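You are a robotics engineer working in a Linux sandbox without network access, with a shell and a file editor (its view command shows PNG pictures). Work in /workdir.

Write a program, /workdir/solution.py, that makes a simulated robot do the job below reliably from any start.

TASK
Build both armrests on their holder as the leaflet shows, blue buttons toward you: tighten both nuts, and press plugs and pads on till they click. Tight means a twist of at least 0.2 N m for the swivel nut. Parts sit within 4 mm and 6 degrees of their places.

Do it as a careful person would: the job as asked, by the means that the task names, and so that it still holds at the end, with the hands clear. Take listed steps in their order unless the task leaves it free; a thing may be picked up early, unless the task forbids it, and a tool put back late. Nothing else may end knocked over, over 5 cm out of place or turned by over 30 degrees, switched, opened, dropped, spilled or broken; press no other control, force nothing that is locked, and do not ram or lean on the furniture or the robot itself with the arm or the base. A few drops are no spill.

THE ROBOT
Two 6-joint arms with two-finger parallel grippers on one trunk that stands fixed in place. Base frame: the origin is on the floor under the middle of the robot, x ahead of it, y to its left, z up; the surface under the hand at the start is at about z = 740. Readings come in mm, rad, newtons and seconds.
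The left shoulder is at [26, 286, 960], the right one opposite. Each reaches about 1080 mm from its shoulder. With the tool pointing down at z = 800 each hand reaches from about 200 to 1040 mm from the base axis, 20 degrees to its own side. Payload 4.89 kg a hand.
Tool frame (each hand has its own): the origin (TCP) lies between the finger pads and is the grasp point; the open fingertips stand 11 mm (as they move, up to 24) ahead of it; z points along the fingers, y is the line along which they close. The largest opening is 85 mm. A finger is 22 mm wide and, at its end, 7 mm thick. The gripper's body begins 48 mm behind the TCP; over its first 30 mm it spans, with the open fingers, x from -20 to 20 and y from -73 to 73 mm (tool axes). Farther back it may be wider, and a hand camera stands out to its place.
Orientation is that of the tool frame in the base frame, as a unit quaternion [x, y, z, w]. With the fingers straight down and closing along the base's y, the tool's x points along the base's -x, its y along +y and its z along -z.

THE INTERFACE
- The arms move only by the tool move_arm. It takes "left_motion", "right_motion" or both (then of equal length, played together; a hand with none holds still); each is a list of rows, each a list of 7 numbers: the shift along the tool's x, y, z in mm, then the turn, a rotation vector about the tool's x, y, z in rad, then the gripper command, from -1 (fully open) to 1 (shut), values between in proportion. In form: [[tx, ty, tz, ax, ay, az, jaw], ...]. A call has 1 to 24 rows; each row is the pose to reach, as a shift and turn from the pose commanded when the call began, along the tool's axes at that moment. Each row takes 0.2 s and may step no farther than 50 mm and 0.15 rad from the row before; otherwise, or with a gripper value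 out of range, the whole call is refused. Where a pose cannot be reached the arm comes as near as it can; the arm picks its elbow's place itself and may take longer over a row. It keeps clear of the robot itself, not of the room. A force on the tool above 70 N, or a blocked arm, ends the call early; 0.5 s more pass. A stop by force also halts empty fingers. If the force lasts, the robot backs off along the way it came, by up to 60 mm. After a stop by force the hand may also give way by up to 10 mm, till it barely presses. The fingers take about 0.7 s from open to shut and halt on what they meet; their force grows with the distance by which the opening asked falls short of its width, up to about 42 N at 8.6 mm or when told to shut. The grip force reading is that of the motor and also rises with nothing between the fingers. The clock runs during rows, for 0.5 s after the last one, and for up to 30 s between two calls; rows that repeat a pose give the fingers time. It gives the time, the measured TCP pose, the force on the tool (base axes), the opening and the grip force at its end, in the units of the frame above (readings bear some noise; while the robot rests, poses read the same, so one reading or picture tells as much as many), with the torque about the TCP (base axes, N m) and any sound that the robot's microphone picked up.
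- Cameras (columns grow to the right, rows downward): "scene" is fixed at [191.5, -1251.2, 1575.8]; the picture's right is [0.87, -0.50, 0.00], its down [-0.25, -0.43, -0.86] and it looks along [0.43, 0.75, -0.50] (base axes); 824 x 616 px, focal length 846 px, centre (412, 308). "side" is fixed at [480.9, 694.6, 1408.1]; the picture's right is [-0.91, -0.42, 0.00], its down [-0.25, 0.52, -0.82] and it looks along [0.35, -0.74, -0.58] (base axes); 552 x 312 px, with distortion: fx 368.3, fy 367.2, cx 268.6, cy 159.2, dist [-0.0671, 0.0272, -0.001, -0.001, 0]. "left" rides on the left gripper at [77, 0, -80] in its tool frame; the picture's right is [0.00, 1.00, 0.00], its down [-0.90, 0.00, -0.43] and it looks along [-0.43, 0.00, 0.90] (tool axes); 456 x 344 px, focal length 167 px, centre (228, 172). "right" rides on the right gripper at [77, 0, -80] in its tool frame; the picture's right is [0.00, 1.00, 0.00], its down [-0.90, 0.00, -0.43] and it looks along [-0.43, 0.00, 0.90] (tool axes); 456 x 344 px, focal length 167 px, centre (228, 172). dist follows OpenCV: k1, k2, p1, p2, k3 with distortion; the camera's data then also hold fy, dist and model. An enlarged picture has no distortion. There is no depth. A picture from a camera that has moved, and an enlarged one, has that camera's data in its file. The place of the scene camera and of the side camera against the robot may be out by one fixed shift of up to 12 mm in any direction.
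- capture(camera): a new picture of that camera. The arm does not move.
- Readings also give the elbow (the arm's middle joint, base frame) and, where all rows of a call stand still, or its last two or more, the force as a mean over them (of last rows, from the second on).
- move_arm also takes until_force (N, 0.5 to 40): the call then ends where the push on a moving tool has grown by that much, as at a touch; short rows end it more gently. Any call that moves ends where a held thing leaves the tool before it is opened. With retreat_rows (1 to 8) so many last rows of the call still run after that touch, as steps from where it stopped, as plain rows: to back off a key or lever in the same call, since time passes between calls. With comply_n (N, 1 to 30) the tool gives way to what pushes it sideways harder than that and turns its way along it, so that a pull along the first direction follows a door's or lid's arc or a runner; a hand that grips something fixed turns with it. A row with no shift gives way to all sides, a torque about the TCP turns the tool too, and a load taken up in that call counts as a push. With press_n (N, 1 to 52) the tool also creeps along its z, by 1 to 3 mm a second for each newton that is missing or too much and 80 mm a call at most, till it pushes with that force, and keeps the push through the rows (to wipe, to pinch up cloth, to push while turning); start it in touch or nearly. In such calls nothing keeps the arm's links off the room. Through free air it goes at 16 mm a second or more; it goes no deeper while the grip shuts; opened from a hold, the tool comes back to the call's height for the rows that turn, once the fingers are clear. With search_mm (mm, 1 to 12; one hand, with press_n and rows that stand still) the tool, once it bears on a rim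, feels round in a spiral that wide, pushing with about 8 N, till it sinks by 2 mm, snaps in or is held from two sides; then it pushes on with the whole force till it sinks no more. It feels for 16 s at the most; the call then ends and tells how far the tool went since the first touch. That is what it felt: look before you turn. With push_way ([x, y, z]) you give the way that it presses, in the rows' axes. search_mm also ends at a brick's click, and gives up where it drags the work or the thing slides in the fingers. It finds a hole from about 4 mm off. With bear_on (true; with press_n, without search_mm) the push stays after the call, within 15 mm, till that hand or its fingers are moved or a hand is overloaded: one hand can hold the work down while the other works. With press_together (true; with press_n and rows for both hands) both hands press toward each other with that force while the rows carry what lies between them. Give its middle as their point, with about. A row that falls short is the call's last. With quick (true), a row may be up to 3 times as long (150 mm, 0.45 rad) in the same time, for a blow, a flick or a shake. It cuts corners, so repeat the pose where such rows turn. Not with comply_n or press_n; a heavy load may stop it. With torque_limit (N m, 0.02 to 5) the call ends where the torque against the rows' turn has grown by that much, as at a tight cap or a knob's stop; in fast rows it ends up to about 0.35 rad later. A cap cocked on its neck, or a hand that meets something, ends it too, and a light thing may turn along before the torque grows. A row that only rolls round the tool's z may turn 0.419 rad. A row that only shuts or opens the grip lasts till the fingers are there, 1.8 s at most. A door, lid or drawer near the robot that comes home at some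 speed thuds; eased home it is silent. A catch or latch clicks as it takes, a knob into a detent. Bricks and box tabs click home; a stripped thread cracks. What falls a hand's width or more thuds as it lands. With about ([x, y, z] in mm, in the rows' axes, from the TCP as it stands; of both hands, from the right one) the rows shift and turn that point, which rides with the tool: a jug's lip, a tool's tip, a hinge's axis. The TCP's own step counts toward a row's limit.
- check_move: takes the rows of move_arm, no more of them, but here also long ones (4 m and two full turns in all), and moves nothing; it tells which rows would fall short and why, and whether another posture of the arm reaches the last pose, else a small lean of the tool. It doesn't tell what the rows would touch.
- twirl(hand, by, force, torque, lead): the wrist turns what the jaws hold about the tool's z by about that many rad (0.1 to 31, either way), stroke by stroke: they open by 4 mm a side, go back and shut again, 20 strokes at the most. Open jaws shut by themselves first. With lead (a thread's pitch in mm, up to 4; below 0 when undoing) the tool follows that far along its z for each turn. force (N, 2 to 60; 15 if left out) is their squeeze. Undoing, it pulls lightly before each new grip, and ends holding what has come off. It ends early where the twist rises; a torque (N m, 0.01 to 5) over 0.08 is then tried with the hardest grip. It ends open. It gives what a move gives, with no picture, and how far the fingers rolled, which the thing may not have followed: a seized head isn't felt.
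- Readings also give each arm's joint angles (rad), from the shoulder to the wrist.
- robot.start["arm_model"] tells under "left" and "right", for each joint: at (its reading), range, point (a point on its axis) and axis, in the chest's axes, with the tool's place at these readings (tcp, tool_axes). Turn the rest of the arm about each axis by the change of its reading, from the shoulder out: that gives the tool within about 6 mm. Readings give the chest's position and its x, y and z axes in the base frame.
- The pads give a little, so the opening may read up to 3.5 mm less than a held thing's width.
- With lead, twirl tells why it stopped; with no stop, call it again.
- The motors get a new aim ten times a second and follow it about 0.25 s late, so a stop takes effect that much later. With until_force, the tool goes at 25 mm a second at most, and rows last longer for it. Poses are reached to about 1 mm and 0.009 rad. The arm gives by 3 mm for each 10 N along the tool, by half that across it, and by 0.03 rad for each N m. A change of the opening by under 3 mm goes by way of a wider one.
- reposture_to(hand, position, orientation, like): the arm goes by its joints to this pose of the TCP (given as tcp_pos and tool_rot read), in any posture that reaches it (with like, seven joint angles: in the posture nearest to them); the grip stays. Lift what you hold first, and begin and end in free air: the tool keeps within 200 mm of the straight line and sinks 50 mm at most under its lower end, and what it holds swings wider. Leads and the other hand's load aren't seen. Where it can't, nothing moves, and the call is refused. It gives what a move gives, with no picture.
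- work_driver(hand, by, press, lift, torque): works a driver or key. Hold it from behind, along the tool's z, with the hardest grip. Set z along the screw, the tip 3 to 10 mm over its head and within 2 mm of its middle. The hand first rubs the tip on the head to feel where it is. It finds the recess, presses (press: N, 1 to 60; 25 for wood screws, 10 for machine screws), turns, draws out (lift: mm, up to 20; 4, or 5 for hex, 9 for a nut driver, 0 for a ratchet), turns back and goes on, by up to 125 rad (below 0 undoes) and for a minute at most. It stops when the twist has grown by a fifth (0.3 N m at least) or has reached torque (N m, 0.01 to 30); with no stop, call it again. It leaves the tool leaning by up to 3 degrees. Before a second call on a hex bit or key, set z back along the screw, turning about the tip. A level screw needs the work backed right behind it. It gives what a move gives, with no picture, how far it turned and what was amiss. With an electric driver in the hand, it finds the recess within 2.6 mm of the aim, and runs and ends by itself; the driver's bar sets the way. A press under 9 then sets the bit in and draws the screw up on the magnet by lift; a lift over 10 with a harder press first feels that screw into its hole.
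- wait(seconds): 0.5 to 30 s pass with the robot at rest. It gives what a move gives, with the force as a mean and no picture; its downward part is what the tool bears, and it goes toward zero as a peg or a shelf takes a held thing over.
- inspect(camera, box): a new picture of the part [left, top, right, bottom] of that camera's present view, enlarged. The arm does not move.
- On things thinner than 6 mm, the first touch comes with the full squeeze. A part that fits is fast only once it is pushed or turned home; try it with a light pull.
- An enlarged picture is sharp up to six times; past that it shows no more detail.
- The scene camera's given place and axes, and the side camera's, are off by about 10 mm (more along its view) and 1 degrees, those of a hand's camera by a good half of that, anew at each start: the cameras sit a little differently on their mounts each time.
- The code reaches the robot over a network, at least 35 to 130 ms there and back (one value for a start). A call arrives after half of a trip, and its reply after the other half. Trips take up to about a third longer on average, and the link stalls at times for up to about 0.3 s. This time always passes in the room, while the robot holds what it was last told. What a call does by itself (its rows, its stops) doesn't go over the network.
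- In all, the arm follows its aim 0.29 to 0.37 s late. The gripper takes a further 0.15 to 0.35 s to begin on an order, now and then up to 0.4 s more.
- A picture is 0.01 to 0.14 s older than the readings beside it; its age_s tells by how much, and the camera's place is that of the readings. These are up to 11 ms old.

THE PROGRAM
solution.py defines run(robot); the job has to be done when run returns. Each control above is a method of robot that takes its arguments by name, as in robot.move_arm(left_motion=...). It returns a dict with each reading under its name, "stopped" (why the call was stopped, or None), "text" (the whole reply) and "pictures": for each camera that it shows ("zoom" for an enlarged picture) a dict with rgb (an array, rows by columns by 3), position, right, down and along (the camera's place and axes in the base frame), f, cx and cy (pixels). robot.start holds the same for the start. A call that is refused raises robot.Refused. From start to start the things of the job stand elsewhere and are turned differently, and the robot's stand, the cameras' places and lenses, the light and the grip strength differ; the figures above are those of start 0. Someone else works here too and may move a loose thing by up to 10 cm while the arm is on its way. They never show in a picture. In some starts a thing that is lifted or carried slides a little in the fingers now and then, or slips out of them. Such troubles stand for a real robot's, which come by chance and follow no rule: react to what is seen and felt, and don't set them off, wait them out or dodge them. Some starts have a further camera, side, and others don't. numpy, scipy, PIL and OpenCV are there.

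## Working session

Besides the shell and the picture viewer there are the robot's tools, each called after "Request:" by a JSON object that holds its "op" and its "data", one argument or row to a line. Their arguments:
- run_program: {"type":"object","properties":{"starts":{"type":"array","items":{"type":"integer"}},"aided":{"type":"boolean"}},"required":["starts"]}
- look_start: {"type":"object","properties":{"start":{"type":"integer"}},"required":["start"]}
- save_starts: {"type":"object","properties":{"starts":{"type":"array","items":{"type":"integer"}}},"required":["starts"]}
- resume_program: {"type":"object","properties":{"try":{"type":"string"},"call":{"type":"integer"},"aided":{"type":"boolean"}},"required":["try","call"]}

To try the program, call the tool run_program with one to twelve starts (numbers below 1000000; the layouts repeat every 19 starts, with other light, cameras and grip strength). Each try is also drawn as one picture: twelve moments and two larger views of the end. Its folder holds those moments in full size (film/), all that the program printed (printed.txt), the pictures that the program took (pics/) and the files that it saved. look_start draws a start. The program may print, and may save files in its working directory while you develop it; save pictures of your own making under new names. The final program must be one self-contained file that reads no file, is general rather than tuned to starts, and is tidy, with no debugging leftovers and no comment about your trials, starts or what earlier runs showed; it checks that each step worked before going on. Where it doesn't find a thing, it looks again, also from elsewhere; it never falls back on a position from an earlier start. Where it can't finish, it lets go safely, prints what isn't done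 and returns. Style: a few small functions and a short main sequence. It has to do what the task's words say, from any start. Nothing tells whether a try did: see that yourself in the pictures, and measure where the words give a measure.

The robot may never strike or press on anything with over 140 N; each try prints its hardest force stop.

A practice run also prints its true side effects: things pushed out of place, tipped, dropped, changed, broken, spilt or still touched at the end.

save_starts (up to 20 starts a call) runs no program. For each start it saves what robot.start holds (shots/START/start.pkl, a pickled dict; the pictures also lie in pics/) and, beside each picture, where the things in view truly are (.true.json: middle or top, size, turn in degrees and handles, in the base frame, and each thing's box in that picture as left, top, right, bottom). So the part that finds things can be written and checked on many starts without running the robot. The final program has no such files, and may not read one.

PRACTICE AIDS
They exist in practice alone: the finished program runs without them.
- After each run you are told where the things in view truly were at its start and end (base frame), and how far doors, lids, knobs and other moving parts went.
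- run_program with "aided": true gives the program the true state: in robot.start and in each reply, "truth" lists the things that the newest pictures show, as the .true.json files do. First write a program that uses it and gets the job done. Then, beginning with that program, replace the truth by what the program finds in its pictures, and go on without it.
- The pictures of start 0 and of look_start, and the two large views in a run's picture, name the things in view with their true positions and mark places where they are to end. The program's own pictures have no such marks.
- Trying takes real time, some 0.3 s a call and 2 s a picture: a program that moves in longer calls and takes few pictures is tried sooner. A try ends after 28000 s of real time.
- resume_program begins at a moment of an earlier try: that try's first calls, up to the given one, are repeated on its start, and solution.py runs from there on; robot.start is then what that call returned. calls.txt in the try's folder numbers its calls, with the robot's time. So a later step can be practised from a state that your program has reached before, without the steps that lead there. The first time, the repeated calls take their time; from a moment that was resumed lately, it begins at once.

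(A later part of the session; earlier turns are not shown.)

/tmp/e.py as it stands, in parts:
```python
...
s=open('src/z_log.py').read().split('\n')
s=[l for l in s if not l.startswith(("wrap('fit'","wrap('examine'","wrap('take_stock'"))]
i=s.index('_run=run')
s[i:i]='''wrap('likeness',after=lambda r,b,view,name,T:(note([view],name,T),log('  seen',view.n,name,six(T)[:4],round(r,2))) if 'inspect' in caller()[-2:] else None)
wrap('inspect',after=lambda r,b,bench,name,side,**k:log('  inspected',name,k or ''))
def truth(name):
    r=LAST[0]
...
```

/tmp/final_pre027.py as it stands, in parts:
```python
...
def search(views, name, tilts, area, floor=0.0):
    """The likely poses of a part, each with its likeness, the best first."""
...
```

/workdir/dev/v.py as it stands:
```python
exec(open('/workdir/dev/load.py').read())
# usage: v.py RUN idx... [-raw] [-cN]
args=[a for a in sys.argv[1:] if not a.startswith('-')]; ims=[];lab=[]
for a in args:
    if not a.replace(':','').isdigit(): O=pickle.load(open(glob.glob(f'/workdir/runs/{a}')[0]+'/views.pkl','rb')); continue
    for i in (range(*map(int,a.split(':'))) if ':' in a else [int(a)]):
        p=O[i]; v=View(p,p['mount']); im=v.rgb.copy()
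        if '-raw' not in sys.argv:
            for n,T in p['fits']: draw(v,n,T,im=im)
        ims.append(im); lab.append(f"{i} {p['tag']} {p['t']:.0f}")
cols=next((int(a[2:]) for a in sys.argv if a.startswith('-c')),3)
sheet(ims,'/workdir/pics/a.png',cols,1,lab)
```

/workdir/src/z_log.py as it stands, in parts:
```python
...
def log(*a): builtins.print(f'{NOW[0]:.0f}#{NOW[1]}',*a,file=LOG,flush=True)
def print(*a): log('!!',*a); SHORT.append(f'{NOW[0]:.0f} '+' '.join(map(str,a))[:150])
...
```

```bash
cd /workdir; for s in 303 317; do echo "#### $s"; awk '/== latch -1/{f=1} f{print} /== disc -1/{exit}' runs/026_start$s/log.txt | cut -c1-210 | head -70; done
```

```text
#### 303
936#405 == latch -1 cpu 115
936#405 put_on latch arm-1 cost 11 w16 L0/0 from [ 519.9 -425.2  739.7   47.8    0.     0. ] to [ 712.3 -255.8  892.7   90.9    0.     0. ]
945#408   close 99 [ 0.8  0.3  0.  -0.8] 0.41
952#411   took w 16.0 26.0
958#414   held 100 [ 1.   0.   0.1 -0.1 -0.1  0. ] err [ 2.  -0.1 -0.6]
958#414 ==== COCK 1 [ 0.   4.  -5.8]
968#421     lower 0.0 [-0.1 -0.5] F [-0.3  0.2  4. ] 
968#421   enter True [0. 0.] at [-0.3 -0.4  3.  -0.2  0.3  0.1] F [-0.3  0.2  4. ]
969#422     lower 2.8 [-0.1 -0.5] F [-2.6  0.1  9. ] 
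969#422   ON RIM
970#424   held 101 [-0.2 -0.   1.8 -0.2 -0.4  0. ] err [0.1 0.2 1. ]
970#424 ==== COCK 2 [ 4.   0.  -5.8]
976#427     lower -1.3 [0.3 0.6] F [ 0.1  0.3 -0.2] 
976#427   enter True [0. 0.] at [ 0.3  0.7  1.7  0.3 -0.1  0.1] F [ 0.1  0.3 -0.2]
977#428     lower 1.6 [-0.   0.1] F [-1.8  0.1  6.2] 
989#434   seen 102 latch [ 710.3 -254.7  897.4   87.4] 0.18
989#434   seen 103 latch [ 710.3 -254.7  897.4   87.4] 0.17
1003#441   seen 104 latch [ 706.1 -256.8  888.3   91.7] 0.25
1003#441   seen 105 latch [ 706.1 -256.8  888.3   91.7] 0.23
1003#441   seen 106 latch [ 706.1 -256.8  888.3   91.7] 0.19
1003#441   inspected latch 
1003#441 == latch 1 cpu 117
1003#441 put_on latch arm-1 cost 11 w16 L0/0 from [ 553.  -196.8  739.7    0.     0.     0. ] to [714.1 -66.1 892.7  -0.7   0.    0. ]
1007#443   close 107 [-1.5  0.7  0.  -0. ] 0.46
1015#446   took w 15.8 25.6
1021#449   held 108 [ 0.4  0.   0.1 -0.1 -0.   0.1] err [ 1.3  0.3 -0.6]
1026#452     lower -2.4 [-0.4  0.4] F [-0.6  0.7 -0.1] 
1026#452   enter True [0. 0.] at [-0.4  0.3  0.6 -0.2 -0.  -0.1] F [-0.6  0.7 -0.1]
1045#460   seen 109 latch [714.7 -65.4 889.4   0.3] 0.32
1045#460   seen 110 latch [714.7 -65.4 889.4   0.3] 0.46
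1045#460   inspected latch 
1045#460 == disc -1 cpu 118
#### 317
749#355 == latch -1 cpu 86
749#355 put_on latch arm-1 cost 11 w16 L0/0 from [ 712.9 -180.1  739.7   83.2    0.     0. ] to [ 761.8 -106.2  892.7   -0.     0.     0. ]
760#359   close 79 [-0.7 -0.2  0.  -1.7] 0.31
767#362   took w 16.1 20.7
774#365   held 80 [ 0.7 -0.   0.1 -0.  -0.1 -0. ] err [0.9 0.4 0.1]
774#365 ==== COCK 1 [ 4.   0.  -5.8]
779#368     lower -0.0 [ 0.3 -0.8] F [-0.7  1.   3.7] 
779#368   enter True [0. 0.] at [ 0.4 -0.8  3.  -0.3 -0.1  0.1] F [-0.7  1.   3.7]
780#369     lower 2.8 [ 0.3 -0.7] F [-1.8 -1.1  9.5] 
780#369   ON RIM
781#371   held 81 [ 0.4  0.   0.1  0.  -0.1  0. ] err [ 1.1  0.1 -0.3]
781#371 ==== COCK 2 [-4.   0.  -5.8]
786#374     lower -0.1 [-0.  -0.6] F [0.5 1.5 3.4] 
786#374   enter True [0. 0.] at [ 0.1 -0.7  2.9 -0.3 -0.2 -0.1] F [0.5 1.5 3.4]
787#375     lower 2.9 [ 0.3 -0.5] F [-2.9 -0.9 11.3] 
799#381   seen 82 latch [ 755.  -107.9  891.4    0.1] 0.11
799#381   seen 83 latch [ 755.  -107.9  891.4    0.1] 0.17
799#381   inspected latch 
799#381 == latch 1 cpu 87
799#381 put_on latch arm1 cost 11 w16 L0/0 from [672.5 361.  739.7  39.2   0.    0. ] to [764.   83.6 892.7  -0.7   0.    0. ]
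807#384   close 84 [-0.3 -0.2  0.  -1.6] 0.37
814#387   took w 16.1 21.1
820#390   held 85 [ 0.2 -0.   0.   0.   0.1 -0. ] err [ 0.2 -0.5 -0.6]
827#395     lower -1.9 [ 0.8 -0.6] F [0.3 0.3 0.9] 
827#395   enter True [0. 0.] at [ 0.6 -0.5  1.1 -0.   0.3  0.1] F [0.3 0.3 0.9]
838#401   seen 86 latch [764.2  83.5 889.7   0.7] 0.35
838#401   seen 87 latch [764.2  83.5 889.7   0.7] 0.48
838#401   inspected latch 
838#401 == disc -1 cpu 88
```

```bash
cd /workdir; grep -n -i "force on\|70 N\|stops" runs/026_start303/log.txt | cut -c1-260 | head; grep '!!\|====' runs/026_start303/log.txt | cut -c1-160; echo; grep '!!\|====' runs/026_start317/log.txt | cut -c1-160
```

```text
703:3272#1647     right [ 826.6 -550.2  794.6] w 28.8 stopped in row 11 (right hand): the force on the tool passed its limit at 70 N (the readings are from after the stop); the commanded pose is now the measured one [] 1, the hardest at 70 N
518#219 !! Looking again: the pad is not in the fingers.
615#258 ==== DROP plug [ 867.3 -186.7  773.7  107.8    0.2    0. ]
626#264 !! Looking again: the plug is not in the fingers.
958#414 ==== COCK 1 [ 0.   4.  -5.8]
970#424 ==== COCK 2 [ 4.   0.  -5.8]
1338#612 !! Looking again: the spacer does not go on.
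1408#648 ==== DROP spacer [579.1 218.7 777.6   7.5   0.4  -0.3]
1422#655 !! Looking again: the spacer is not in the fingers.
2219#937 !! Looking again: the pad does not go on.
2362#1037 !! Looking again: the pad does not go on.
2493#1125 !! Looking again: the pad does not go on.
2629#1217 !! Looking again: the pad does not go on.
2776#1320 !! Looking again: the pad does not go on.
2912#1414 !! Looking again: the pad does not go on.
3083#1524 !! Looking again: the pad does not go on.
3246#1633 !! Looking again: the pad does not go on.
3275#1649 !! Looking again: the pad is not in the fingers.
3454#1767 !! Looking again: the pad does not go on.
3454#1767 !! Stopped: the pad has failed too often. Not done: right pad, left pad

481#213 !! Looking again: the plug is not in the fingers.
774#365 ==== COCK 1 [ 4.   0.  -5.8]
781#371 ==== COCK 2 [-4.   0.  -5.8]
1087#520 !! Looking again: the spacer is not in the fingers.
1188#569 ==== DROP nut [ 798.4 -107.5  960.5   14.4   -0.4    0.1]
1196#575 !! Looking again: the nut is not in the fingers.
1337#599 !! Looking again: the nut is not tight yet.
1503#633 !! Looking again: the nut is not in the fingers.
1937#757 !! Looking again: the pad is not in the fingers.
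2083#867 !! Looking again: the pad does not go on.
2240#983 !! Looking again: the pad does not go on.
2273#999 ==== DROP pad [ 701.6 -267.6  891.   163.9    0.     0.3]
2285#1005 !! Looking again: the pad is not in the fingers.
2513#1142 !! Looking again: the pad does not go on.
2699#1254 !! Looking again: the pad is not in its place.
2926#1382 !! Looking again: the pad is not in its place.
3151#1511 !! Looking again: the pad is not in its place.
3400#1659 !! Looking again: the pad is not in its place.
3628#1789 !! Looking again: the pad is not in its place.
3628#1789 !! Stopped: the pad has failed too often. Not done: right pad, left pad
```

```bash
cd /workdir; cat > dev/seen.py <<'E'
import re,glob,sys,numpy as np,collections
D=collections.defaultdict(list)
drop=dict(collar=34,latch=3.5)
for run in sys.argv[1:]:
  for f in sorted(glob.glob(f'runs/{run}_*/log.txt')):
    goal=None; seen=[]; n=0
    for l in open(f):
        m=re.search(r'put_on (\w+) .* to \[(.*)\]',l)
        if m: name=m[1]; goal=np.array(m[2].split(),float); goal[2]-=drop.get(name,0); seen=[]; n=0
        if ' == ' in l and goal is not None and l.split()[2]!=name: goal=None
        if ' !! ' in l: goal=None if 'in its place' not in l else goal
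        m=re.search(r'(\d+)#\d+\s+seen \d+ (\w+) \[(.*)\] (\S+)',l)
        if m and goal is not None and m[2]==name:
            if seen and seen[-1][0]!=m[1]: 
                D[name].append((f[5:-8],'retry',seen[-1][1]-goal[:4],np.mean([s[2] for s in seen]))); seen=[]
            seen.append((m[1],np.array(m[3].split(),float),float(m[4])))
        if ('inspected' in l or 'in its place' in l) and seen and goal is not None:
            D[name+('2' if n else '')].append((f[5:-8],'ok' if 'inspected' in l else 'FAIL',seen[-1][1]-goal[:4],np.mean([s[2] for s in seen]))); seen=[]; n+=1
            if 'in its place' in l: goal=None
np.set_printoptions(precision=1,suppress=True)
for k,v in D.items():
    ok=[x for x in v if x[1]=='ok']; xy=np.array([np.hypot(*x[2][:2]) for x in ok]); z=np.array([x[2][2] for x in ok]); s=np.array([x[3] for x in ok]); yaw=np.array([(x[2][3]+180)%360-180 for x in ok])
    print(f'{k:8} n={len(ok)} xy p50/95 {np.percentile(xy,[50,95])} top {np.sort(xy)[-5:]} | z {np.sort(z)[:3]} {np.median(z):.1f} {np.sort(z)[-4:]} | yaw {np.sort(abs(yaw))[-4:]} | score {np.sort(s)[:4]*100} {np.median(s):.2f}')
    for x in v:
        if x[1]!='ok': print('     ',x[0],x[1],x[2],round(x[3],2))
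E
python dev/seen.py 022 023 026
```

```text
column   n=66 xy p50/95 [0.7 1.3] top [1.2 1.3 1.4 1.4 1.7] | z [-2.  -1.9 -1.9] -0.9 [-0.1  0.1  0.2  0.4] | yaw [1.  1.  1.6 1.7] | score [33.  33.5 34.5 34.5] 0.45
collar   n=66 xy p50/95 [0.7 1.4] top [1.4 1.4 1.7 1.7 2.2] | z [-2.  -1.7 -1.7] -0.4 [0.7 0.7 0.8 1.2] | yaw [1.5 1.6 1.7 1.9] | score [20. 20. 21. 21.] 0.28
plug     n=66 xy p50/95 [0.6 1.2] top [1.2 1.2 1.3 1.4 1.7] | z [-1.3 -1.  -0.9] 0.3 [1.2 1.2 1.3 1.5] | yaw [0.6 0.9 0.9 1.1] | score [15.5 19.5 20.  20.5] 0.31
sleeve   n=65 xy p50/95 [0.7 1.2] top [1.1 1.3 1.3 1.3 1.3] | z [-2.3 -1.5 -1.3] -0.3 [0.4 0.5 0.5 0.7] | yaw [0.5 0.5 0.6 0.7] | score [29.5 29.5 31.5 34.5] 0.46
latch    n=66 xy p50/95 [0.6 1. ] top [0.9 1.  1.6 6.3 7. ] | z [-1.3 -1.2 -1.2] -0.1 [0.8 0.8 1.5 2.2] | yaw [2.3 2.3 3.2 3.6] | score [14.  22.3 34.  36. ] 0.46
      026_start303 retry [-2.   1.1  8.2 -3.5] 0.18
      026_start304 retry [-2.8  1.1  7.  -2.7] 0.17
      026_start304 FAIL [-1.8  0.2  6.7  1. ] 0.2
      026_start307 retry [-1.9  0.6  9.2 -0.4] 0.2
      026_start307 FAIL [-1.4 -0.1  6.   2.7] 0.2
      026_start309 retry [0.9 1.2 6.2 0.9] 0.36
      026_start309 FAIL [0.8 0.7 5.2 0.2] 0.32
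      026_start310 retry [-3.4  1.5  8.5  1.1] 0.2
      026_start310 FAIL [-3.   0.4  7.7  1.5] 0.24
      026_start312 retry [ 0.1  2.   7.3 -0.2] 0.3
      026_start312 FAIL [ 0.3  1.3  5.7 -1.5] 0.27
      026_start313 retry [0.6 1.7 6.1 1.6] 0.3
      026_start313 FAIL [0.7 1.2 5.3 0.2] 0.31
      026_start315 retry [-1.8  1.3  7.3 -6. ] 0.16
      026_start315 FAIL [-2.1  0.6  5.7  2.8] 0.18
disc     n=65 xy p50/95 [0.6 1.1] top [1.1 1.1 1.1 1.2 1.2] | z [-2.1 -2.  -1.6] -0.6 [0.3 0.4 0.7 0.7] | yaw [0. 0. 0. 0.] | score [45.  45.5 46.  46. ] 0.57
plate    n=66 xy p50/95 [0.8 1.3] top [1.3 1.3 1.3 1.3 1.5] | z [-3.2 -1.5 -1.4] -0.2 [0.6 0.6 0.6 2.2] | yaw [0.4 0.5 0.5 2.6] | score [20.  22.5 35.5 39. ] 0.48
spacer   n=66 xy p50/95 [0.5 1.2] top [1.2 1.2 1.2 1.3 1.4] | z [-1.7 -1.3 -1.3] 0.1 [0.7 1.3 1.7 1.9] | yaw [0. 0. 0. 0.] | score [29.5 35.5 36.  37. ] 0.45
nut      n=64 xy p50/95 [0.9 1.7] top [1.6 1.7 1.7 2.  2. ] | z [-1.  -0.7 -0.6] 0.6 [1.5 1.6 1.7 1.9] | yaw [0. 0. 0. 0.] | score [37.5 37.5 38.5 40. ] 0.46
nut2     n=64 xy p50/95 [1.8 4.3] top [4.2 4.3 4.3 4.4 5.6] | z [-8.6 -8.2 -8.2] -6.7 [-6.1 -6.  -5.6 -5.1] | yaw [ 45.   89.7 119.7 165.1] | score [33.5 34.5 35.  36. ] 0.42
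pad      n=61 xy p50/95 [0.8 1.2] top [1.2 1.2 1.3 1.5 1.7] | z [-1.1 -0.9 -0.7] 0.5 [1.2 1.3 1.3 1.6] | yaw [6.2 6.3 6.5 6.6] | score [52.5 53.  55.5 57.5] 0.70
      026_start317 retry [-2.9 -0.6 15.1  2.7] 0.3
      026_start317 FAIL [-2.7 -0.6 15.8  2.6] 0.28
      026_start317 retry [-2.3 -1.2 15.8  2.6] 0.3
      026_start317 FAIL [-2.2 -2.6 15.5  1.6] 0.29
      026_start317 retry [-3.  -1.3 15.1  3.2] 0.3
      026_start317 FAIL [-2.9 -2.4 15.6  2.4] 0.28
      026_start317 retry [-0.4 -2.1 15.4  2.5] 0.3
      026_start317 FAIL [-0.2 -3.  16.   1.8] 0.29
      026_start317 retry [-3.2 -2.1 15.3  2.2] 0.3
      026_start317 FAIL [-2.8 -0.5 15.6  3.3] 0.27
```

```bash
cd /workdir; sed -n 680,712p runs/026_start303/log.txt | cut -c1-220; export OMP_NUM_THREADS=1 OPENBLAS_NUM_THREADS=1; python dev/v.py 026_start303 102:107 026_start317 82:84 86:88
```

```text
3188#1592     lower 7.3 [-0.1  1.1] F [ 1.   0.1 -2. ] stop
3189#1593   enter False [-2.5  0. ] at [-3.9  0.6 13.3 -0.2  0.1  0.2] F [ 0.8 -0.6 -3.4]
3194#1597     lower 6.8 [-0.4 -0.6] F [-0.3  0.7 -0.4] stop
3195#1598   enter False [2.5 0. ] at [ 2.6 -0.3 13.1 -0.  -0.1  0.1] F [-0.4  0.5 -1.7]
3198#1600   held 267 [-4.4  0.   0.5 -0.2 16.2 -0.7] err 
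3203#1603     lower 6.9 [0.5 0.2] F [ 0.5 -0.1  1.5] stop
3204#1604   enter False [0. 0.] at [ 0.4 -0.7 13.4  0.  -0.  -0.1] F [ 0.5 -0.5 -2.8]
3211#1610     lower 7.3 [0.3 0.3] F [ 0.1 -1.  -1.9] stop
3212#1611   enter False [-1.3  1.3] at [-0.8  1.7 13.2  0.1  0.1 -0. ] F [-1.  -0.1 -1.6]
3217#1615     lower 7.4 [ 0.2 -0.8] F [-0.2  0.2 -1.6] stop
3218#1616   enter False [-1.3 -1.3] at [-1.  -2.5 12.5  0.   0.2 -0.1] F [-0.4 -0.3 -0.9]
3223#1620     lower 7.0 [0.1 0.1] F [-0.7 -1.1 -1.8] stop
3224#1621   enter False [1.3 1.3] at [ 1.9  0.  12.3 -0.1  0.2 -0.1] F [ 0.2  0.3 -1.8]
3227#1623     lower 7.1 [ 0.5 -0.2] F [-0.1 -0.4 -2.1] stop
3228#1624   enter False [ 1.3 -1.3] at [ 2.1 -0.6 12.6 -0.  -0.   0.3] F [-0.4  0.1 -1.9]
3235#1627   held 268 [-13.3   0.    3.3  -0.3  24.8  -0.4] err 
3239#1629     lower 0.7 [-0.9  0.7] F [-0.3 -0.3 -1.2] stop
3246#1633 !! Looking again: the pad does not go on.
3255#1641 update 269 4 () missing [] cpu 184
3255#1641 == pad -1 cpu 184
3255#1641 restage pad arm-1 cost 85 w58 L0/0 from [ 825.7 -450.   739.7  179.8    0.     0. ] to [ 825.3 -549.5  739.7  150.     0.     0. ]
3260#1643   close 273 [ 7.3 -0.4  0.   0.2] 0.77
3269#1646   took w 58.0 26.4
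3272#1647     right [ 826.6 -550.2  794.6] w 28.8 stopped in row 11 (right hand): the force on the tool passed its limit at 70 N (the readings are from after the stop); the commanded pose is now the measured one [] 1, th
3275#1649 !! Looking again: the pad is not in the fingers.
3286#1657     search pad (0,) [([813.0, -559.0, 756.0], 0.7), ([792.0, -549.0, 756.0], 0.43), ([775.0, -541.0, 756.0], 0.38)]
3300#1664   examine 278 pad [ 813. -559.  756.] [(array([ 813.8, -559.3,  739.7,  154.7,    0. ,    0. ]), array([ 814., -559.,  756.]))] cpu 189 []
3300#1664 update 274 4 () missing [] cpu 189
3300#1664 == pad -1 cpu 189
3300#1664 restage pad arm-1 cost 95 w58 L0/0 from [ 813.8 -559.3  739.7  154.7    0.     0. ] to [ 850.3 -524.5  739.7  150.     0.     0. ]
3306#1666   close 281 [-0.4 -0.3  0.  -0. ] 0.77
3314#1669   took w 58.1 25.4
3317#1671   held 282 [ 0.1 -0.   0.3  0.2 -0.1  0. ] err 
```

View /workdir/pics/a.png

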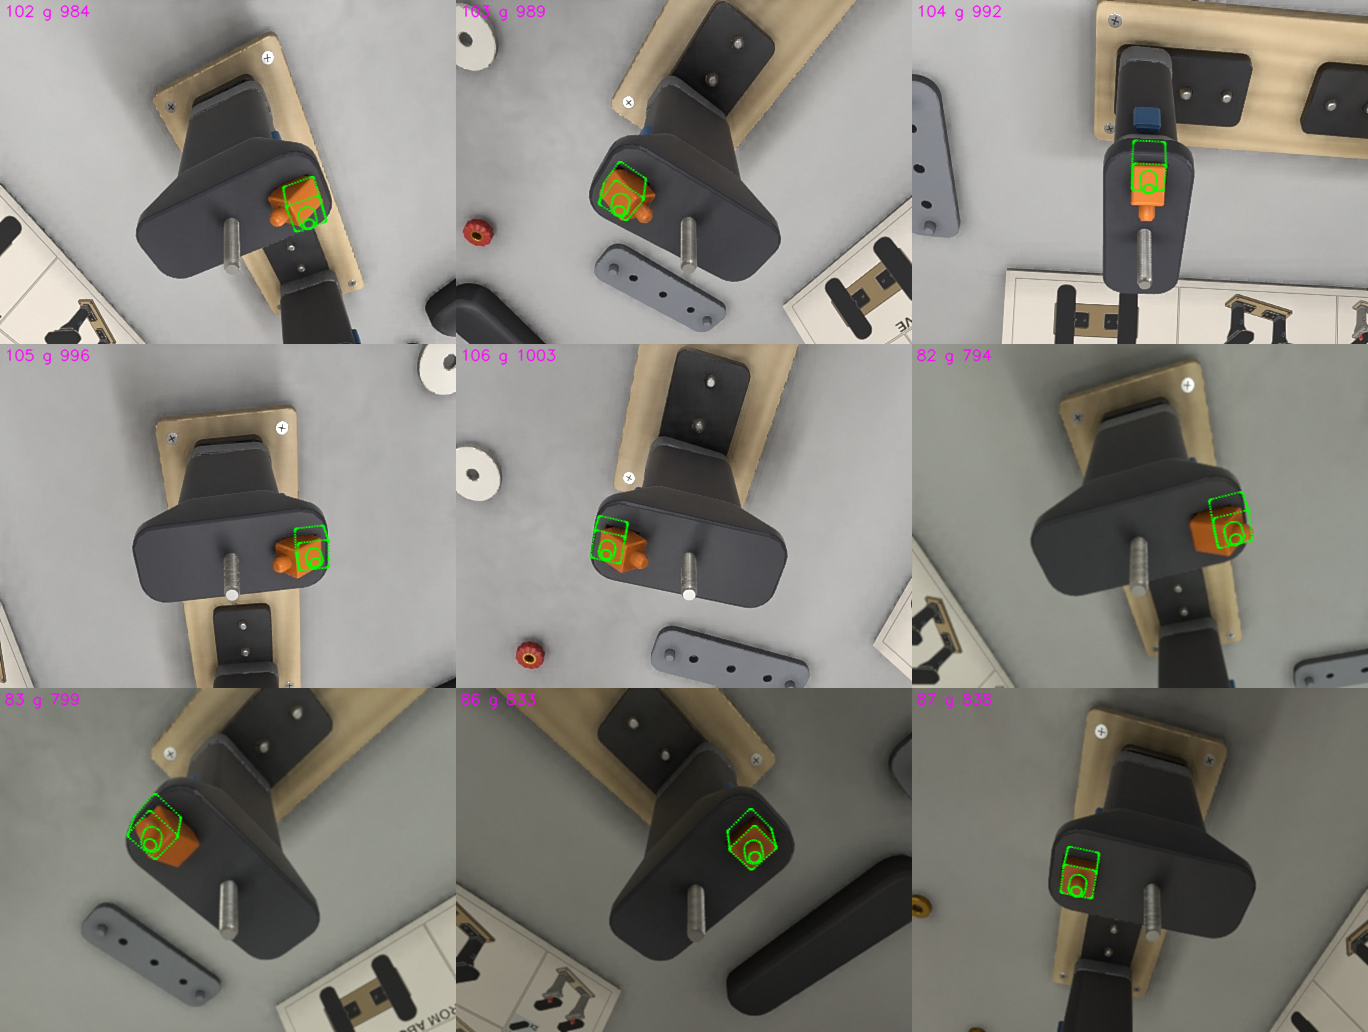

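```bash
cd /workdir; cat src/d_arm.py
```

```text
# ---------------------------------------------------------------- moving

OPEN = 85.0
CAMERA = placed([77, 0, -80], Rotation.from_matrix([[0, -0.9022, -0.4312], [1, 0, 0], [0, -0.4312, 0.9022]]))


def fingertip(opening):
    """How far the fingertips stand ahead of the TCP."""
    return np.sqrt(57.5 ** 2 - (opening / 2 - 5.5) ** 2) - 33


@lru_cache(None)
def hand_balls(opening):
    """Rows of x, y, z and radius that cover the gripper and its camera, in the tool's frame."""
    y, z = opening / 2, fingertip(opening)
    finger = [(x, y + out, z - back, 2.5) for x in (-11, 0, 11) for out in (0, 7) for back in (2.5, 12, 22)]
    finger += [(0, y + 13, z - 32, 14), (0, y / 2 + 36, z - 56, 20), (0, 52, -72, 23)]
    finger += [(x, out, -56, 8) for x in (-12, 0, 12) for out in (0, 14, 28)]
    body = [(0, 0, -back, 42) for back in (105, 140, 175, 210, 270)]
    body += [(-36, 0, -100, 26), (82, 0, -97, 26), (50, 0, -115, 18)]
    return np.r_[finger, np.multiply(finger, [1, -1, 1, 1]), body]


def posture(side, T):
    """For tool poses: the reach to spare, the arm's bearing, the last joint's angle and points along the links."""
    shoulder = np.array([60, 420 * side, 960])
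    wrist = T[..., :3, 3] - 242 * T[..., :3, 2]
    x, y = wrist[..., 0] - shoulder[0], wrist[..., 1] - shoulder[1]
    bearing = np.arctan2(y, x) + np.arcsin(134 * side / np.hypot(x, y).clip(135))
    across = np.stack([-np.sin(bearing), np.cos(bearing), 0 * bearing], -1)
    ahead = unit(np.cross(T[..., :3, 2], across))
    roll = np.arctan2((T[..., :3, 1] * ahead).sum(-1), -(T[..., :3, 0] * ahead).sum(-1))
    bend = wrist - 100 * ahead
    end = bend + 134 * side * across
    span = norm(end - shoulder, axis=-1)
    rise = np.sqrt((817 ** 2 - span ** 2).clip(0))[..., None] / 2
    elbow = (shoulder + end) / 2 + rise * np.cross(unit(end - shoulder), across)
    links = [wrist, (wrist + bend) / 2, bend, (bend + end) / 2] + [end + (elbow - end) * k / 7 for k in (-0.8, *range(8))]
    return 817 - span, np.degrees(bearing), np.degrees(roll), np.stack(links, -2)


def within_reach(side, T):
    """The poses, drawn toward the shoulder as far as the arm needs."""
    T = np.array(T)
    for _ in range(4):
        lack = (2 - posture(side, T)[0]).clip(0)
        T[..., :2, 3] -= lack[..., None] * unit(T[..., :2, 3] - [60, 420 * side])
    return T


def sweep(side, A, B):
    """Closely spaced poses from A to B, turning the way round that the wrist allows."""
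    start = Rotation.from_matrix(A[:3, :3])
    turn = Rotation.from_matrix(B[:3, :3]) * start.inv()
    yaw = 2 * np.arctan2(*turn.as_quat()[2:])
    swing = (Rotation.from_rotvec([0, 0, -yaw]) * turn).as_rotvec()
    _, bearing, roll, _ = posture(side, np.array([A, B]))
    yaw += 2 * np.pi * round((np.diff(bearing - roll)[0] - np.degrees(yaw)) / 360)
    shift = B[:3, 3] - A[:3, 3]
    share = np.linspace(0, 1, 2 + int(max(norm(shift) / 12, np.hypot(yaw, norm(swing)) / 0.04)))[:, None]
    path = np.tile(A, (len(share), 1, 1))
    path[:, :3, 3] += share * shift
    path[:, :3, :3] = (Rotation.from_rotvec(share * [0, 0, yaw]) * Rotation.from_rotvec(share * swing) * start).as_matrix()
    return within_reach(side, path)


def gaps(side, poses, opening, things, load=None):
    """For tool poses: the room left over the table, that of the arm's thick parts alone, and to each thing (up to 25)."""
    local = hand_balls(round(opening))
    if load is not None:
        local = np.r_[local, np.c_[load, np.zeros(len(load))]]
    links = posture(side, poses)[3]
    centres = np.concatenate([local[:, :3] @ poses[:, :3, :3].transpose(0, 2, 1) + poses[:, None, :3, 3], links], 1)
    radii = np.r_[local[:, 3], np.full(links.shape[1], 50)]
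    height = centres[..., 2] - radii - TABLE
    room = np.vstack([height.min(1), height[:, radii > 15].min(1), np.full((len(things), len(poses)), 25.0)])
    for row, thing in zip(room[2:], things):
        shape = SHAPES[thing.name]
        which, ball = np.nonzero(height < apply(thing.T, shape.skin)[:, 2].max() + 30 - TABLE)
        inside = apply(inv(thing.T), centres[which, ball])
        outside = norm((np.abs(inside - shape.middle) - shape.half).clip(0), axis=1)
        near = outside - radii[ball] < 25
        distance = np.maximum(shape.distance(inside[near]), np.where(outside[near] > 0, outside[near], -99))
        np.minimum.at(row, which[near], distance - radii[ball[near]])
    return room


def route(side, A, B, opening, things, load=None):
    """The lowest clear way from A to B, as three legs: up, across and down; or None."""
    @lru_cache(None)
    def climb(at_end, rise):
        low = B if at_end else A
        leg = sweep(side, low, within_reach(side, raised(low, rise)))
        room = gaps(side, leg, opening, things, load)
        return leg if (room >= np.minimum(room[:, :1], 4) - 0.5).all() else None

    rises, tight = (0, 25, 55, 100, 160, 240, 330), None
    for first, last in sorted(product(rises, rises), key=lambda pair: sum(pair) + max(pair)):
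        up, down = climb(False, first), climb(True, last)
        if up is not None and down is not None:
            across = sweep(side, up[-1], down[-1])
            room, gained = gaps(side, across, opening, things, load), 3 * np.arange(len(across))
            if room.min() > 22:
                return [up, across, down[::-1]]
            if not tight and (room > np.minimum(room[:, :1] + gained, room[:, -1:] + gained[::-1]).clip(None, 9) - 0.5).all():
                tight = [up, across, down[::-1]]
                if len(across) < 5:
                    break
    return tight


class Arm:
    def __init__(self, robot, name, side):
        self.robot, self.name, self.side = robot, name, side
        self.opening, self.mount, self.heard = OPEN, np.eye(4), ""
        self.read(robot.start)
        self.aim = self.T

    def call(self, control, **arguments):
        try:
            return getattr(self.robot, control)(**arguments)
        except self.robot.Refused as refusal:
            raise Setback(f"{control} was refused: {refusal}") from None

    def read(self, reply):
        self.T = placed(reply[self.name + "_tcp_pos"], Rotation.from_quat(reply[self.name + "_tool_rot"]))
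        self.width, self.force = reply[self.name + "_grip_width"], np.array(reply[self.name + "_ft_force"])
        self.heard += "".join(line for line in reply["text"].splitlines() if line.startswith("heard"))
        return reply

    def play(self, poses, **options):
        """Runs the poses as rows, and tells whether they ran without a stop."""
        for k in range(0, len(poses), 20):
            batch = poses[k:k + 20]
            rows = [[*twist(inv(self.aim) @ T).tolist(), float(1 - 2 * self.opening / OPEN)] for T in batch]
            if self.read(self.call("move_arm", **{self.name + "_motion": rows}, **options))["stopped"]:
                self.aim = self.T
                return False
            self.aim = batch[-1]
        self.aim = between(self.aim, self.T, 1 if {"press_n", "comply_n"} & set(options) else 0.35)
        return True

    def follow(self, legs, step=45, rest=0, **options):
        """Runs along closely spaced poses in rows of up to step mm, pausing between the legs."""
        poses, last = [], self.aim
        for leg in (leg for leg in legs if len(legs) == 1 or not np.allclose(leg[0], leg[-1], atol=0.01)):
            poses += poses[-1:]
            for T, following in zip(leg, [*leg[1:], None]):
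                jump = None if following is None else twist(inv(last) @ following)
                if jump is None or norm(jump[:3]) > step or norm(jump[3:]) > 0.13:
                    count = int(np.ceil(norm(T[:3, 3] - last[:3, 3]) / step))
                    poses += [between(last, T, k / count) for k in range(1, count)] + [T]
                    last = T
        return self.play(poses + [last] * (rest or not poses), **options)

    def go(self, goal, step=45, rest=0, **options):
        return self.follow([sweep(self.side, self.aim, goal)], step, rest, **options)

    def grip(self, opening):
        self.opening = min(opening, OPEN)
        return self.play([self.aim])

    def view(self, point, radius):
        """A picture of the hand's camera, enlarged to show that far round the point."""
        q = apply(inv(self.T @ CAMERA), point)
        half = np.array([228 / 172, 1]) * np.clip(167 * radius * norm(q) / q[2] ** 2, 29, 172)
        centre = np.clip([228, 172] + 167 * q[:2] / q[2], half, [456, 344] - half)
        reply = self.call("inspect", camera=self.name, box=[*(centre - half).tolist(), *(centre + half).tolist()])
        return View(reply["pictures"]["zoom"], self.mount)


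def sight_pose(side, point, distance, turn=0, lean=-10, off=8):
    """A tool pose whose camera sees the point beside the fingers; it leans outward as far as reach needs."""
    bearing = np.degrees(np.arctan2(point[1] - 420 * side, point[0] - 60)) + 8 * side
    T = pose(0, 0, 0, bearing + turn, 180 - lean - off) @ pose(z=-distance) @ pose(pitch=off) @ inv(pose(*CAMERA[:3, 3]))
    options = [pose(*point, bearing, -more) @ pose(yaw=-bearing) @ T for more in range(0, 62, 2)]
    return next((T for T in options if posture(side, T)[0] > 10), within_reach(side, options[-1]))
```

```bash
cd /workdir; cat src/f_plan.py
```

```text
# ---------------------------------------------------------------- planning

SLACK = 12.0


@dataclass
class Move:
    """A part's way to a goal. The tool's pose in the part's frame is pick at first, and grasp once it is squeezed;
    first_grasp stays as it was before the part could slide."""
    cost: float
    side: int
    thing: Thing
    goal: np.ndarray
    pick: np.ndarray
    grasp: np.ndarray
    width: float

    def __post_init__(self):
        self.label = self.thing.name, self.side, self.width
        self.first_grasp = self.grasp

    def way(self, start, end, things):
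        """The route of the tool while it holds the part, or None."""
        load = apply(inv(self.grasp), SHAPES[self.thing.name].skin)
        return route(self.side, start, end, self.width, [other for other in things if other is not self.thing], load)


def backed(T, share=1.0):
    """The pose from which the hand goes in to T, and to which it withdraws."""
    return raised(T, 25 * share) @ pose(z=-50 * share)


@lru_cache(None)
def grasps(name, awkward):
    """For each pinch of a part: its width, the tool's poses before and after the squeeze, and their costs."""
    kind, found = KINDS[name], []
    options = np.array(list(product((0, 180) if kind.turns == 1 else (0,), (-5, 5, *range(-180, 180, 10)),
                                    (0, -7, 7, -14, 14), (1, 0.7, 0.45), (0, -4, 4, -7, 7) if awkward else (0,))))
    for rank, (x, z, turn, width, depth) in enumerate(kind.pinches):
        poses = np.array([[pose(x, 0, z, turn + yaw, 180 - lean, askew * k) @ pose(aside, 0, share * depth - fingertip(width))
                           for yaw, lean, askew, share, aside in options] for k in (1, 0)])
        found.append((width, *poses, 3 * rank + options[:, 2:] ** 2 @ [0.07, 0, 0.15] + 12 * (1 - options[:, 3])))
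    return found


def alike(name, T):
    """All poses in which the part looks as it does at T."""
    return np.array([T @ pose(yaw=360 * k / KINDS[name].turns) for k in range(KINDS[name].turns)])


def visits(poses, rise):
    """Poses that the hand passes when it goes in to these and lifts from them."""
    return np.array([poses, raised(poses, rise), backed(poses, 0.4), backed(poses)])


def strain(side, poses, rise, cost, opening):
    """The costs of these tool poses, raised by how awkward they are; infinite where the arm can't take them."""
    lean, balls = np.degrees(np.arccos(-poses[..., 2, 2].clip(-1, 1))), hand_balls(round(opening))
    cost = np.where((lean < 76) & (np.abs(poses[..., 2, 1]) < 0.35), cost + 0.15 * lean, np.inf)
    up = poses[cost < np.inf][:, 2]
    cost[cost < np.inf] += np.where((up[:, :3] @ balls[:, :3].T - balls[:, 3]).min(1) + up[:, 3] > TABLE + 0.8, 0, np.inf)
    spare, _, roll, _ = posture(side, visits(poses[cost < np.inf], rise))
    roll = np.abs(roll).max(0)
    cost[cost < np.inf] += np.where((spare.min(0) > 4) & (roll < 166), (roll / 120) ** 2, np.inf)
    return cost


def crowding(side, poses, rise, cost, opening, things):
    """The costs of these tool poses, raised by what stands near; infinite where the hand would touch something."""
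    cost, possible = cost.copy(), cost < np.inf
    passed = np.r_[visits(poses[possible], rise), [within_reach(side, raised(poses[possible], up)) for up in (75, 130)]]
    room = gaps(side, passed.reshape(-1, 4, 4), opening, things).reshape(2 + len(things), len(passed), -1).min(1)
    cost[possible] += np.where(room.min(0) > 0.8, ((14 - room[1:]).clip(0) ** 2).sum(0) / 20, np.inf)
    return cost


def snags(name, goal, tool, opening):
    """Whether the fingers would catch on a part, set down at the goal, as they withdraw."""
    tips = hand_balls(round(opening))
    passed = [apply(inv(goal) @ backed(tool, share), tips[tips[:, 3] < 15, :3]) for share in (0.3, 0.55, 0.8)]
    return SHAPES[name].distance(np.concatenate(passed)).min() < 2.5


def pinch_move(side, thing, pinch, goals, things, rise, limit):
    """The easiest move by this arm and pinch, if there is one that costs less than the limit."""
    width, before, after, cost = pinch
    others, best = [other for other in things if other is not thing], None
    starts, distance = alike(thing.name, thing.T), norm(goals[:, :3, 3] - thing.middle, axis=1, keepdims=True)
    picks = starts[:, None] @ before
    lever = np.abs(np.cross(thing.middle - picks[..., :3, 3], picks[..., :3, 1])[..., 2])
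    taking = strain(side, picks, 30, cost + 0.15 * lever, width + SLACK)
    keep = taking.min(0) < limit
    before, after, picks, taking = before[keep], after[keep], picks[:, keep], taking[:, keep]
    places = goals[:, None] @ after
    placing = strain(side, places, rise, 0.01 * (distance - distance.min()), width + SLACK)
    least = taking.min(0) + placing.min(0)
    for batch in np.array_split(least.argsort(), len(least) // 20 + 1):
        if not (least[batch] < limit).any():
            break
        first = crowding(side, picks[:, batch], 30, taking[:, batch], width + SLACK, things)
        hopeful = np.where(first.min(0) + placing[:, batch] < limit, placing[:, batch], np.inf)
        last = crowding(side, places[:, batch], rise, hopeful, width + SLACK, others)
        for g, k in np.argwhere(first.min(0) + last < limit) if not is_upright(thing.T) else ():
            last[g, k] += np.inf if snags(thing.name, goals[g], places[g, batch[k]], width + SLACK) else 0
        total = first.min(0) + last.min(0)
        if total.min() < limit:
            k, limit = total.argmin(), total.min()
            turn = inv(thing.T) @ starts[first[:, k].argmin()]
            best = Move(limit, side, thing, goals[last[:, k].argmin()] @ inv(turn),
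                        turn @ before[batch[k]], turn @ after[batch[k]], width)
    return best


def plan(thing, goals, things, failures, rise=20):
    """The easiest move of a part to one of the goals, coming down from that high; or None. Grips that failed cost more."""
    best, outline = None, apply(thing.T, SHAPES[thing.name].points[::5])
    awkward = not is_upright(thing.T) or clearance(outline, [other for other in things if other is not thing]) < 8
    for (width, before, after, cost), side in product(grasps(thing.name, awkward), (1, -1)):
        pinch = width, before, after, cost + 10 * failures[thing.name, side, width]
        move = pinch_move(side, thing, pinch, np.array(goals), things, rise, best.cost if best else np.inf)
        if move and move.way(thing.T @ move.pick, raised(move.goal, rise) @ move.grasp, things):
            best = move
    return best


def behind(holder, points, side):
    """Whether the way from the points to that side's armrest leads behind the holder, where the hands will lack room."""
    local = apply(inv(holder.T), points)
    return (local[..., 0] > 30) & (side * local[..., 1] < 150 + local[..., 0])


def free_spots(thing, things, side):
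    """Places on the table, near the part, that have room for it and for the hand of that side."""
    holder, radius = next(other for other in things if other.name == "holder"), SHAPES[thing.name].radius
    (near, right), (_, left) = WORKTOP + np.array([[1], [-1]]) * (1.6 * radius + 30)
    spots = apply(holder.T, list(product(np.arange(near, 150, 25), np.arange(right, left, 25), [10])))
    reach = norm(spots[:, :2] - [60, 420 * side], axis=1)
    cost = np.abs(norm(spots - thing.middle, axis=1) - 100) + 20 * (np.abs(reach - 630) - 170).clip(0)
    cost += 1e4 * behind(holder, spots + [10, 0, 0], side)
    for other in things:
        if other is not thing:
            points = apply(other.T, SHAPES[other.name].skin)
            room = norm(spots[:, None, :2] - points[:, :2], axis=-1).min(1)
            tall = points[:, 2].max() > TABLE + 60 or other is holder
            cost += 10 * (max(radius + 35, 130 * tall) - room).clip(0) + 1e4 * (room < radius + 8)
    chosen = []
    for spot in spots[np.argsort(cost)[:(cost < 1e4).sum()]]:
        if len(chosen) < 3 and all(norm(spot - other) > 110 for other in chosen):
            chosen.append(spot)
    return [pose(*spot[:2]) for spot in chosen]


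def restaging(thing, things, failures, side):
    """A move to a free spot within that side's reach. It stands the part upright or, failing that, turns it as far
    that way as the hand can, if at all; the last few mm may be left for it to fall."""
    name, spots, around = thing.name, free_spots(thing, things, side), range(0, 360, 30)
    wishes = [(UPRIGHT, range(-60, 61, 30), 0), (UPRIGHT, around, 0)]
    if not is_upright(thing.T):
        tilts = [angle for angle in (0, 45, 60, 75, 90) if angle == 0 or thing.T[2, 2] < -0.5]
        wishes += [({(angle, 0), (0, angle)}, around, floor) for angle in tilts for floor in (0, 4, 9) if angle or floor]
        x, y, z = thing.T[2, :3]
        wishes.append(([np.degrees([np.arctan2(-x, np.hypot(y, z)), np.arctan2(y, z)])], around, 0))
    moves = (plan(thing, [spot @ pose(yaw=yaw) @ rest for spot, yaw, rest in product(spots, yaws, rests(name, tilts, 360, floor))],
                  things, failures) for tilts, yaws, floor in wishes if spots)
    return next(filter(None, moves), None)


def plucking(thing, things, failures, side):
    """A move to a free spot for a small fallen part, pinched from any side as if it were an upright nut; or None."""
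    if is_upright(thing.T) or SHAPES[thing.name].radius > 20:
        return None
    nut = Thing("nut", pose(*thing.middle[:2], apply(thing.T, SHAPES[thing.name].points)[:, 2].min()))
    move = restaging(nut, [nut if other is thing else other for other in things], failures, side)
    shift = inv(thing.T) @ nut.T
    return move and Move(move.cost, move.side, thing, move.goal @ inv(shift), shift @ move.pick, shift @ move.grasp, move.width)


def shoving(thing, things):
    """The arm's side and the tool's first and last pose for pushing a part, with shut fingers, to where it has more room.
    A pad that lies on its edge is pushed high up, so that it tips onto its underside."""
    skin, others = apply(thing.T, SHAPES[thing.name].skin), [other for other in things if other is not thing]
    tools = np.array([pose(z=3 + 11 * np.sin(np.radians(abs(lean))), yaw=yaw, pitch=180 - lean) @ pose(z=-fingertip(0))
                      for yaw in range(0, 360, 30) for lean in (-40, -20, 0, 20, 40, 55)])
    on_edge = thing.name == "pad" and abs(thing.T[2, 1]) > 0.9
    best, least, height = None, np.inf, max(skin[:, 2].min(), TABLE) + 42 * on_edge
    for length, heading in product((100, 50), range(0, 360, 20)):
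        way = pose(yaw=heading)[:3, 0]
        end = thing.middle + (length - 10) * way
        if min(clearance(skin + k * way + [0, 0, 3], others) for k in range(10, length, 10)) < 0:
            continue
        start = thing.middle + way * (((skin - thing.middle) @ way).min() - 14)
        path = np.array([pose(*(start + k * way)[:2], height) @ tools for k in range(0, length + 1, 25)])
        for side in (1, -1):
            cost = 0.05 * abs(norm(end[:2] - [60, 420 * side]) - 560) - 0.4 * min(clearance(end[None] + [0, 0, 70], others), 200)
            cost += on_edge * 200 * norm(way + thing.T[:3, 2])
            cost = strain(side, path[-1], 30, strain(side, path[0], 30, np.full(len(tools), cost - length), 0), 0)
            for poses, obstacles in ((path[0], things), (path[-1], others)):
                cost = crowding(side, poses, 30, np.where(cost < least, cost, np.inf), 0, obstacles)
            for k in cost.argsort()[:5]:
                if cost[k] < least and gaps(side, path[:, k], 0, others).min() > 0.8:
                    best, least = (side, path[0, k], path[-1, k]), cost[k]
    return best
```

```bash
cd /workdir; grep -n -B8 -A4 "way is not clear" runs/026_start307/log.txt | cut -c1-250 | head -50; echo; awk '/== pad -1/{f=1} f{print}' runs/026_start321/log.txt | cut -c1-200 | head -50
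```

```text
308-1648#698 == nut 1 cpu 113
309-1648#698 restage nut arm1 cost 45 w25.5 L60/45 from [ 947.2  230.3  753.4  -96.     0.  -180. ] to [849.7 305.8 755.  -44.   68.9  44. ]
310-1660#701   close 175 [ 0.8 -0.   0.   0. ] 0.34
311-1666#704   took w 25.9 25.9
312-1676#707   held 176 [-0.5  0.   0.4 -0.1 -0.  -0. ] err [-0.4  0.7  0.6]
313-1679#709     lower -0.9 [-0.6 -1.1] F [ 0.8 -0.5  0.7] 
314-1696#718   examine 177 nut [850. 299. 757.] [(array([874.1, 305. , 752.5,   2.9,   0. ,  90. ]), array([874., 298., 753.]))] cpu 117 [([874.0, 298.0, 753.0], [26.0, 26.0, 14.0])]
315-1696#718 restage nut arm1 cost 54 w25.5 L30/60 from [874.1 305.  752.5   2.9   0.   90. ] to [799.7 499.2 739.7  -0.    0.   -0. ]
316:1701#720 !! Looking again: the arm's way is not clear.
317-1712#728 update 180 4 () missing [] cpu 118
318-1712#728 == nut 1 cpu 118
319-1712#728 restage nut arm1 cost 64 w25.5 L30/60 from [874.1 305.  752.5   2.9   0.   90. ] to [799.7 499.2 739.7  -0.    0.   -0. ]
320:1716#730 !! Looking again: the arm's way is not clear.
321-1730#739 update 184 4 () missing [] cpu 119
322-1730#739 == nut 1 cpu 119
323-1730#739 restage nut arm1 cost 74 w25.5 L30/60 from [874.1 305.  752.5   2.9   0.   90. ] to [799.7 499.2 739.7  -0.    0.   -0. ]
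324-1740#742   close 188 [-0.6  0.  -0.   0. ] 0.37

1725#651 == pad -1 cpu 110
1725#651 put_on pad arm-1 cost 6 w58 L0/0 from [ 725.3 -324.6  739.7   -0.     0.     0. ] to [ 748.5 -155.7  919.7   -6.9    0.     0. ]
1735#655   close 141 [-0.3 -1.1  0.   0.1] 0.79
1743#658   took w 58.0 20.8
1749#660 ==== DROP pad [ 749.5 -156.7  950.5   -7.     0.1    0.3]
1753#663     right [ 751.  -156.8  974.7] w 0.0  ['heard: snap'] 
1759#666 !! Looking again: the pad is not in the fingers.
1767#670   seen 142 pad [ 748.5 -155.5  920.    -5.5] 0.74
1767#670   seen 143 pad [ 748.5 -155.5  920.    -5.5] 0.86
1767#670   inspected pad {'least': 0.17}
1777#678 update 144 4 () missing [] cpu 112
1777#678 == pad -1 cpu 112
1785#682   seen 148 pad [ 748.8 -155.4  919.9   -5.5] 0.76
1785#682   seen 149 pad [ 748.8 -155.4  919.9   -5.5] 0.86
1785#682   inspected pad 
1793#684     lower -0.6 [0.5 0.2] F [ 0.2 -0.2  4.1] 
1795#685     press 35 False [ 749.6 -155.   974.5] F [-2.9 -0.3 34. ]
1808#691   seen 150 pad [ 748.7 -155.3  920.    -5.4] 0.75
1808#691   seen 151 pad [ 748.7 -155.3  920.    -5.4] 0.85
1808#691   inspected pad 
1808#691 == pad 1 cpu 113
1808#691 put_on pad arm1 cost 6 w58 L0/0 from [ 676.   250.4  739.7 -180.     0.     0. ] to [751.3  34.8 919.7 173.6   0.    0. ]
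1817#695   close 152 [-1.6 -0.3  0.   0.1] 0.64
1825#698   took w 58.3 21.5
1832#701   held 153 [ 1.   0.  -0.3  0.1  0.3  0. ] err 
1841#708     lower -1.7 [-0.5  0.2] F [-0.9  0.5 -2.6] 
1841#708   enter True [0. 0.] at [-0.4  0.3  1.8  0.  -0.3  0.2] F [-0.9  0.5 -2.6]
1843#709     left [751.9  34.8 943. ] w 58.3  ['heard: snap'] 
1843#709     press 20 True [751.9  34.8 943. ] F [-0.8  0.7 17.9]
1844#710   square [ 5.6 -0.   0.1] [-0.06, -0.02, -0.2]
1855#716   seen 154 pad [752.3  34.1 920.  179.1] 0.67
1855#716   seen 155 pad [752.3  34.1 920.  179.1] 0.65
1855#716   inspected pad 
1860#717 end cpu 114
```

```bash
cd /workdir; cat dev/load.py | head -60; sed -n 1,30p dev/plan2.py; ls runs/026_start307 runs/026_start307/pics | head -20; grep "cal \|put_on pad" runs/026_start307/log.txt | cut -c1-200; sed -n 716,722p runs/026_start307/calls.txt | cut -c1-200
```

```text
import sys,pickle,time,glob,json; sys.path.insert(0,'/workdir/dev')
import os
exec(''.join(open('/workdir/src/'+f).read() for f in ('a_geo.py','b_parts.py','c_view.py','d_arm.py','e_find.py','f_plan.py','g_bench.py','h_job.py') if os.path.exists('/workdir/src/'+f)))
from sheet import sheet
np.set_printoptions(precision=1,suppress=True,linewidth=170)
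def load(start):
    O=pickle.load(open(glob.glob(f'/workdir/runs/01[23]_start{start}/views.pkl')[0],'rb')); E=O[-1]
    return [View(p,E[p['arm']]) for p in O if p['tag']=='survey'],E,O
def truth(start):
    out=[]
    for t in json.load(open(f'/workdir/shots/{start%19}/pics/000_scene.true.json'))['things']:
        n=t['name'].split()[-1]
        out.append((n,pose(*t['centre'][:2],TABLE,t['yaw']-90)@pose(0,26.6) if n=='column' else pose(*t['centre'][:2],TABLE,t['yaw']+90)))
    return out
def draw(view, name, T, scale=1, colour=(0,255,0), im=None):
    shape=SHAPES[name]
    if im is None: im = cv2.resize(view.rgb, None, fx=scale, fy=scale, interpolation=cv2.INTER_CUBIC)
    uv=view.project(shape.points[shape.visible((inv(T)@view.T)[:3,3])],T)
    for u in (uv[view.holds(uv)] + 0.5) * scale - 0.5:
        cv2.circle(im, (int(u[0] * 16), int(u[1] * 16)), 6, colour, -1, cv2.LINE_AA, 4)
    return im
def six(T): return np.r_[T[:3,3],Rotation.from_matrix(T[:3,:3]).as_euler('ZYX',degrees=True)]

_pl=pickle.load
def _load(f):
    O=_pl(f)
    if isinstance(O,list):
        for o in O:
            if isinstance(o,dict) and 'rgb' in o and o['rgb'].ndim<3: o['rgb']=cv2.imdecode(o['rgb'],1)
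    return O
pickle.load=_load
exec(open('/workdir/dev/load.py').read())
def desc(m):
    a,b=m.thing.T@m.grasp,m.goal@m.grasp
    return f"{m.thing.name[:4]}{m.cost:.0f}(w{m.width:.0f} L{np.degrees(np.arccos(-a[2,2])):.0f}/{np.degrees(np.arccos(-b[2,2].clip(-1,1))):.0f})"
def restage(bench,m):
    global line
    line+=' >'+desc(m)+str(m.goal[:2,3].round()); m.thing.T=m.goal
def shove(bench,thing):
    global line
    f=shoving(thing,bench.things()); line+=f' SHOVE {thing.name} {thing.middle.round()} {f and (f[2]-f[1])[:2,3].round()}'
    if not f: raise Setback('x')
    thing.T=pose(*(f[2]-f[1])[:2,3]*0.9)@thing.T
_plan=plan
def plan(thing,*a):
    t=time.process_time(); m=_plan(thing,*a)
    if os.environ.get("V"): print(thing.name,thing.middle,len(a[0]),m and desc(m),round(time.process_time()-t,1),flush=True)
    return m
def mkbench(lay):
    things=[Thing(n,T) for n,T in pickle.load(open(f'/workdir/dev/found{lay}.pkl','rb'))]; things[0].T[2,3]=TABLE
    b=Bench.__new__(Bench); b.fixed={t.name:t for t in things[:2]}; b.loose=things[2:]; b.built={}; b.vetted=set(); b.failures=Counter(); return b
if __name__=='__main__':
  for lay in map(int,sys.argv[1:]):
    t0=time.process_time(); b=mkbench(lay); line=''
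    for name in KINDS:
        for side in (-1,1):

            try: m=next_move(b,name,side); th=m.thing
            except Setback: line+=f' NONE {name}{side}'; th=[t for t in b.loose if t.name==name][0]; m=None
            if m and (m.cost>20 or m.width==8): line+=' '+desc(m)
            if m and m.side!=side: line+=' x'+name[:3]
runs/026_start307:
calls.txt
film
film.png
log.txt
pics
printed.txt
solution.py
views.pkl

runs/026_start307/pics:
000_left.json
000_left.png
000_right.json
000_right.png
000_scene.json
000_scene.png
000_side.json
000_side.png
004_zoom.json
23#13 cal right [850.3 -10.2 739.7   0. ] 0.51 [ 0.5  1.4 -8.7  0.3  0.4 -0.2]
48#24 cal left [850.2 -10.  739.7  -0. ] 0.51 [ 5.2 -1.3  1.9 -0.3 -0.3 -0.2]
2034#810 put_on pad arm-1 cost 6 w58 L0/0 from [701.1 225.7 739.7  30.    0.    0. ] to [ 848.9 -106.3  919.7   -4.6    0.     0. ]
2086#832 put_on pad arm1 cost 6 w58 L0/0 from [676.1 425.7 739.7   0.    0.    0. ] to [852.7  85.8 919.7  -4.2   0.    0. ]
716 1694.4 s move_arm
717 1695.7 s move_arm
718 1695.7 s inspect
719 1699.0 s move_arm
720 1701.0 s move_arm
721 1704.5 s move_arm
722 1704.6 s inspect
```

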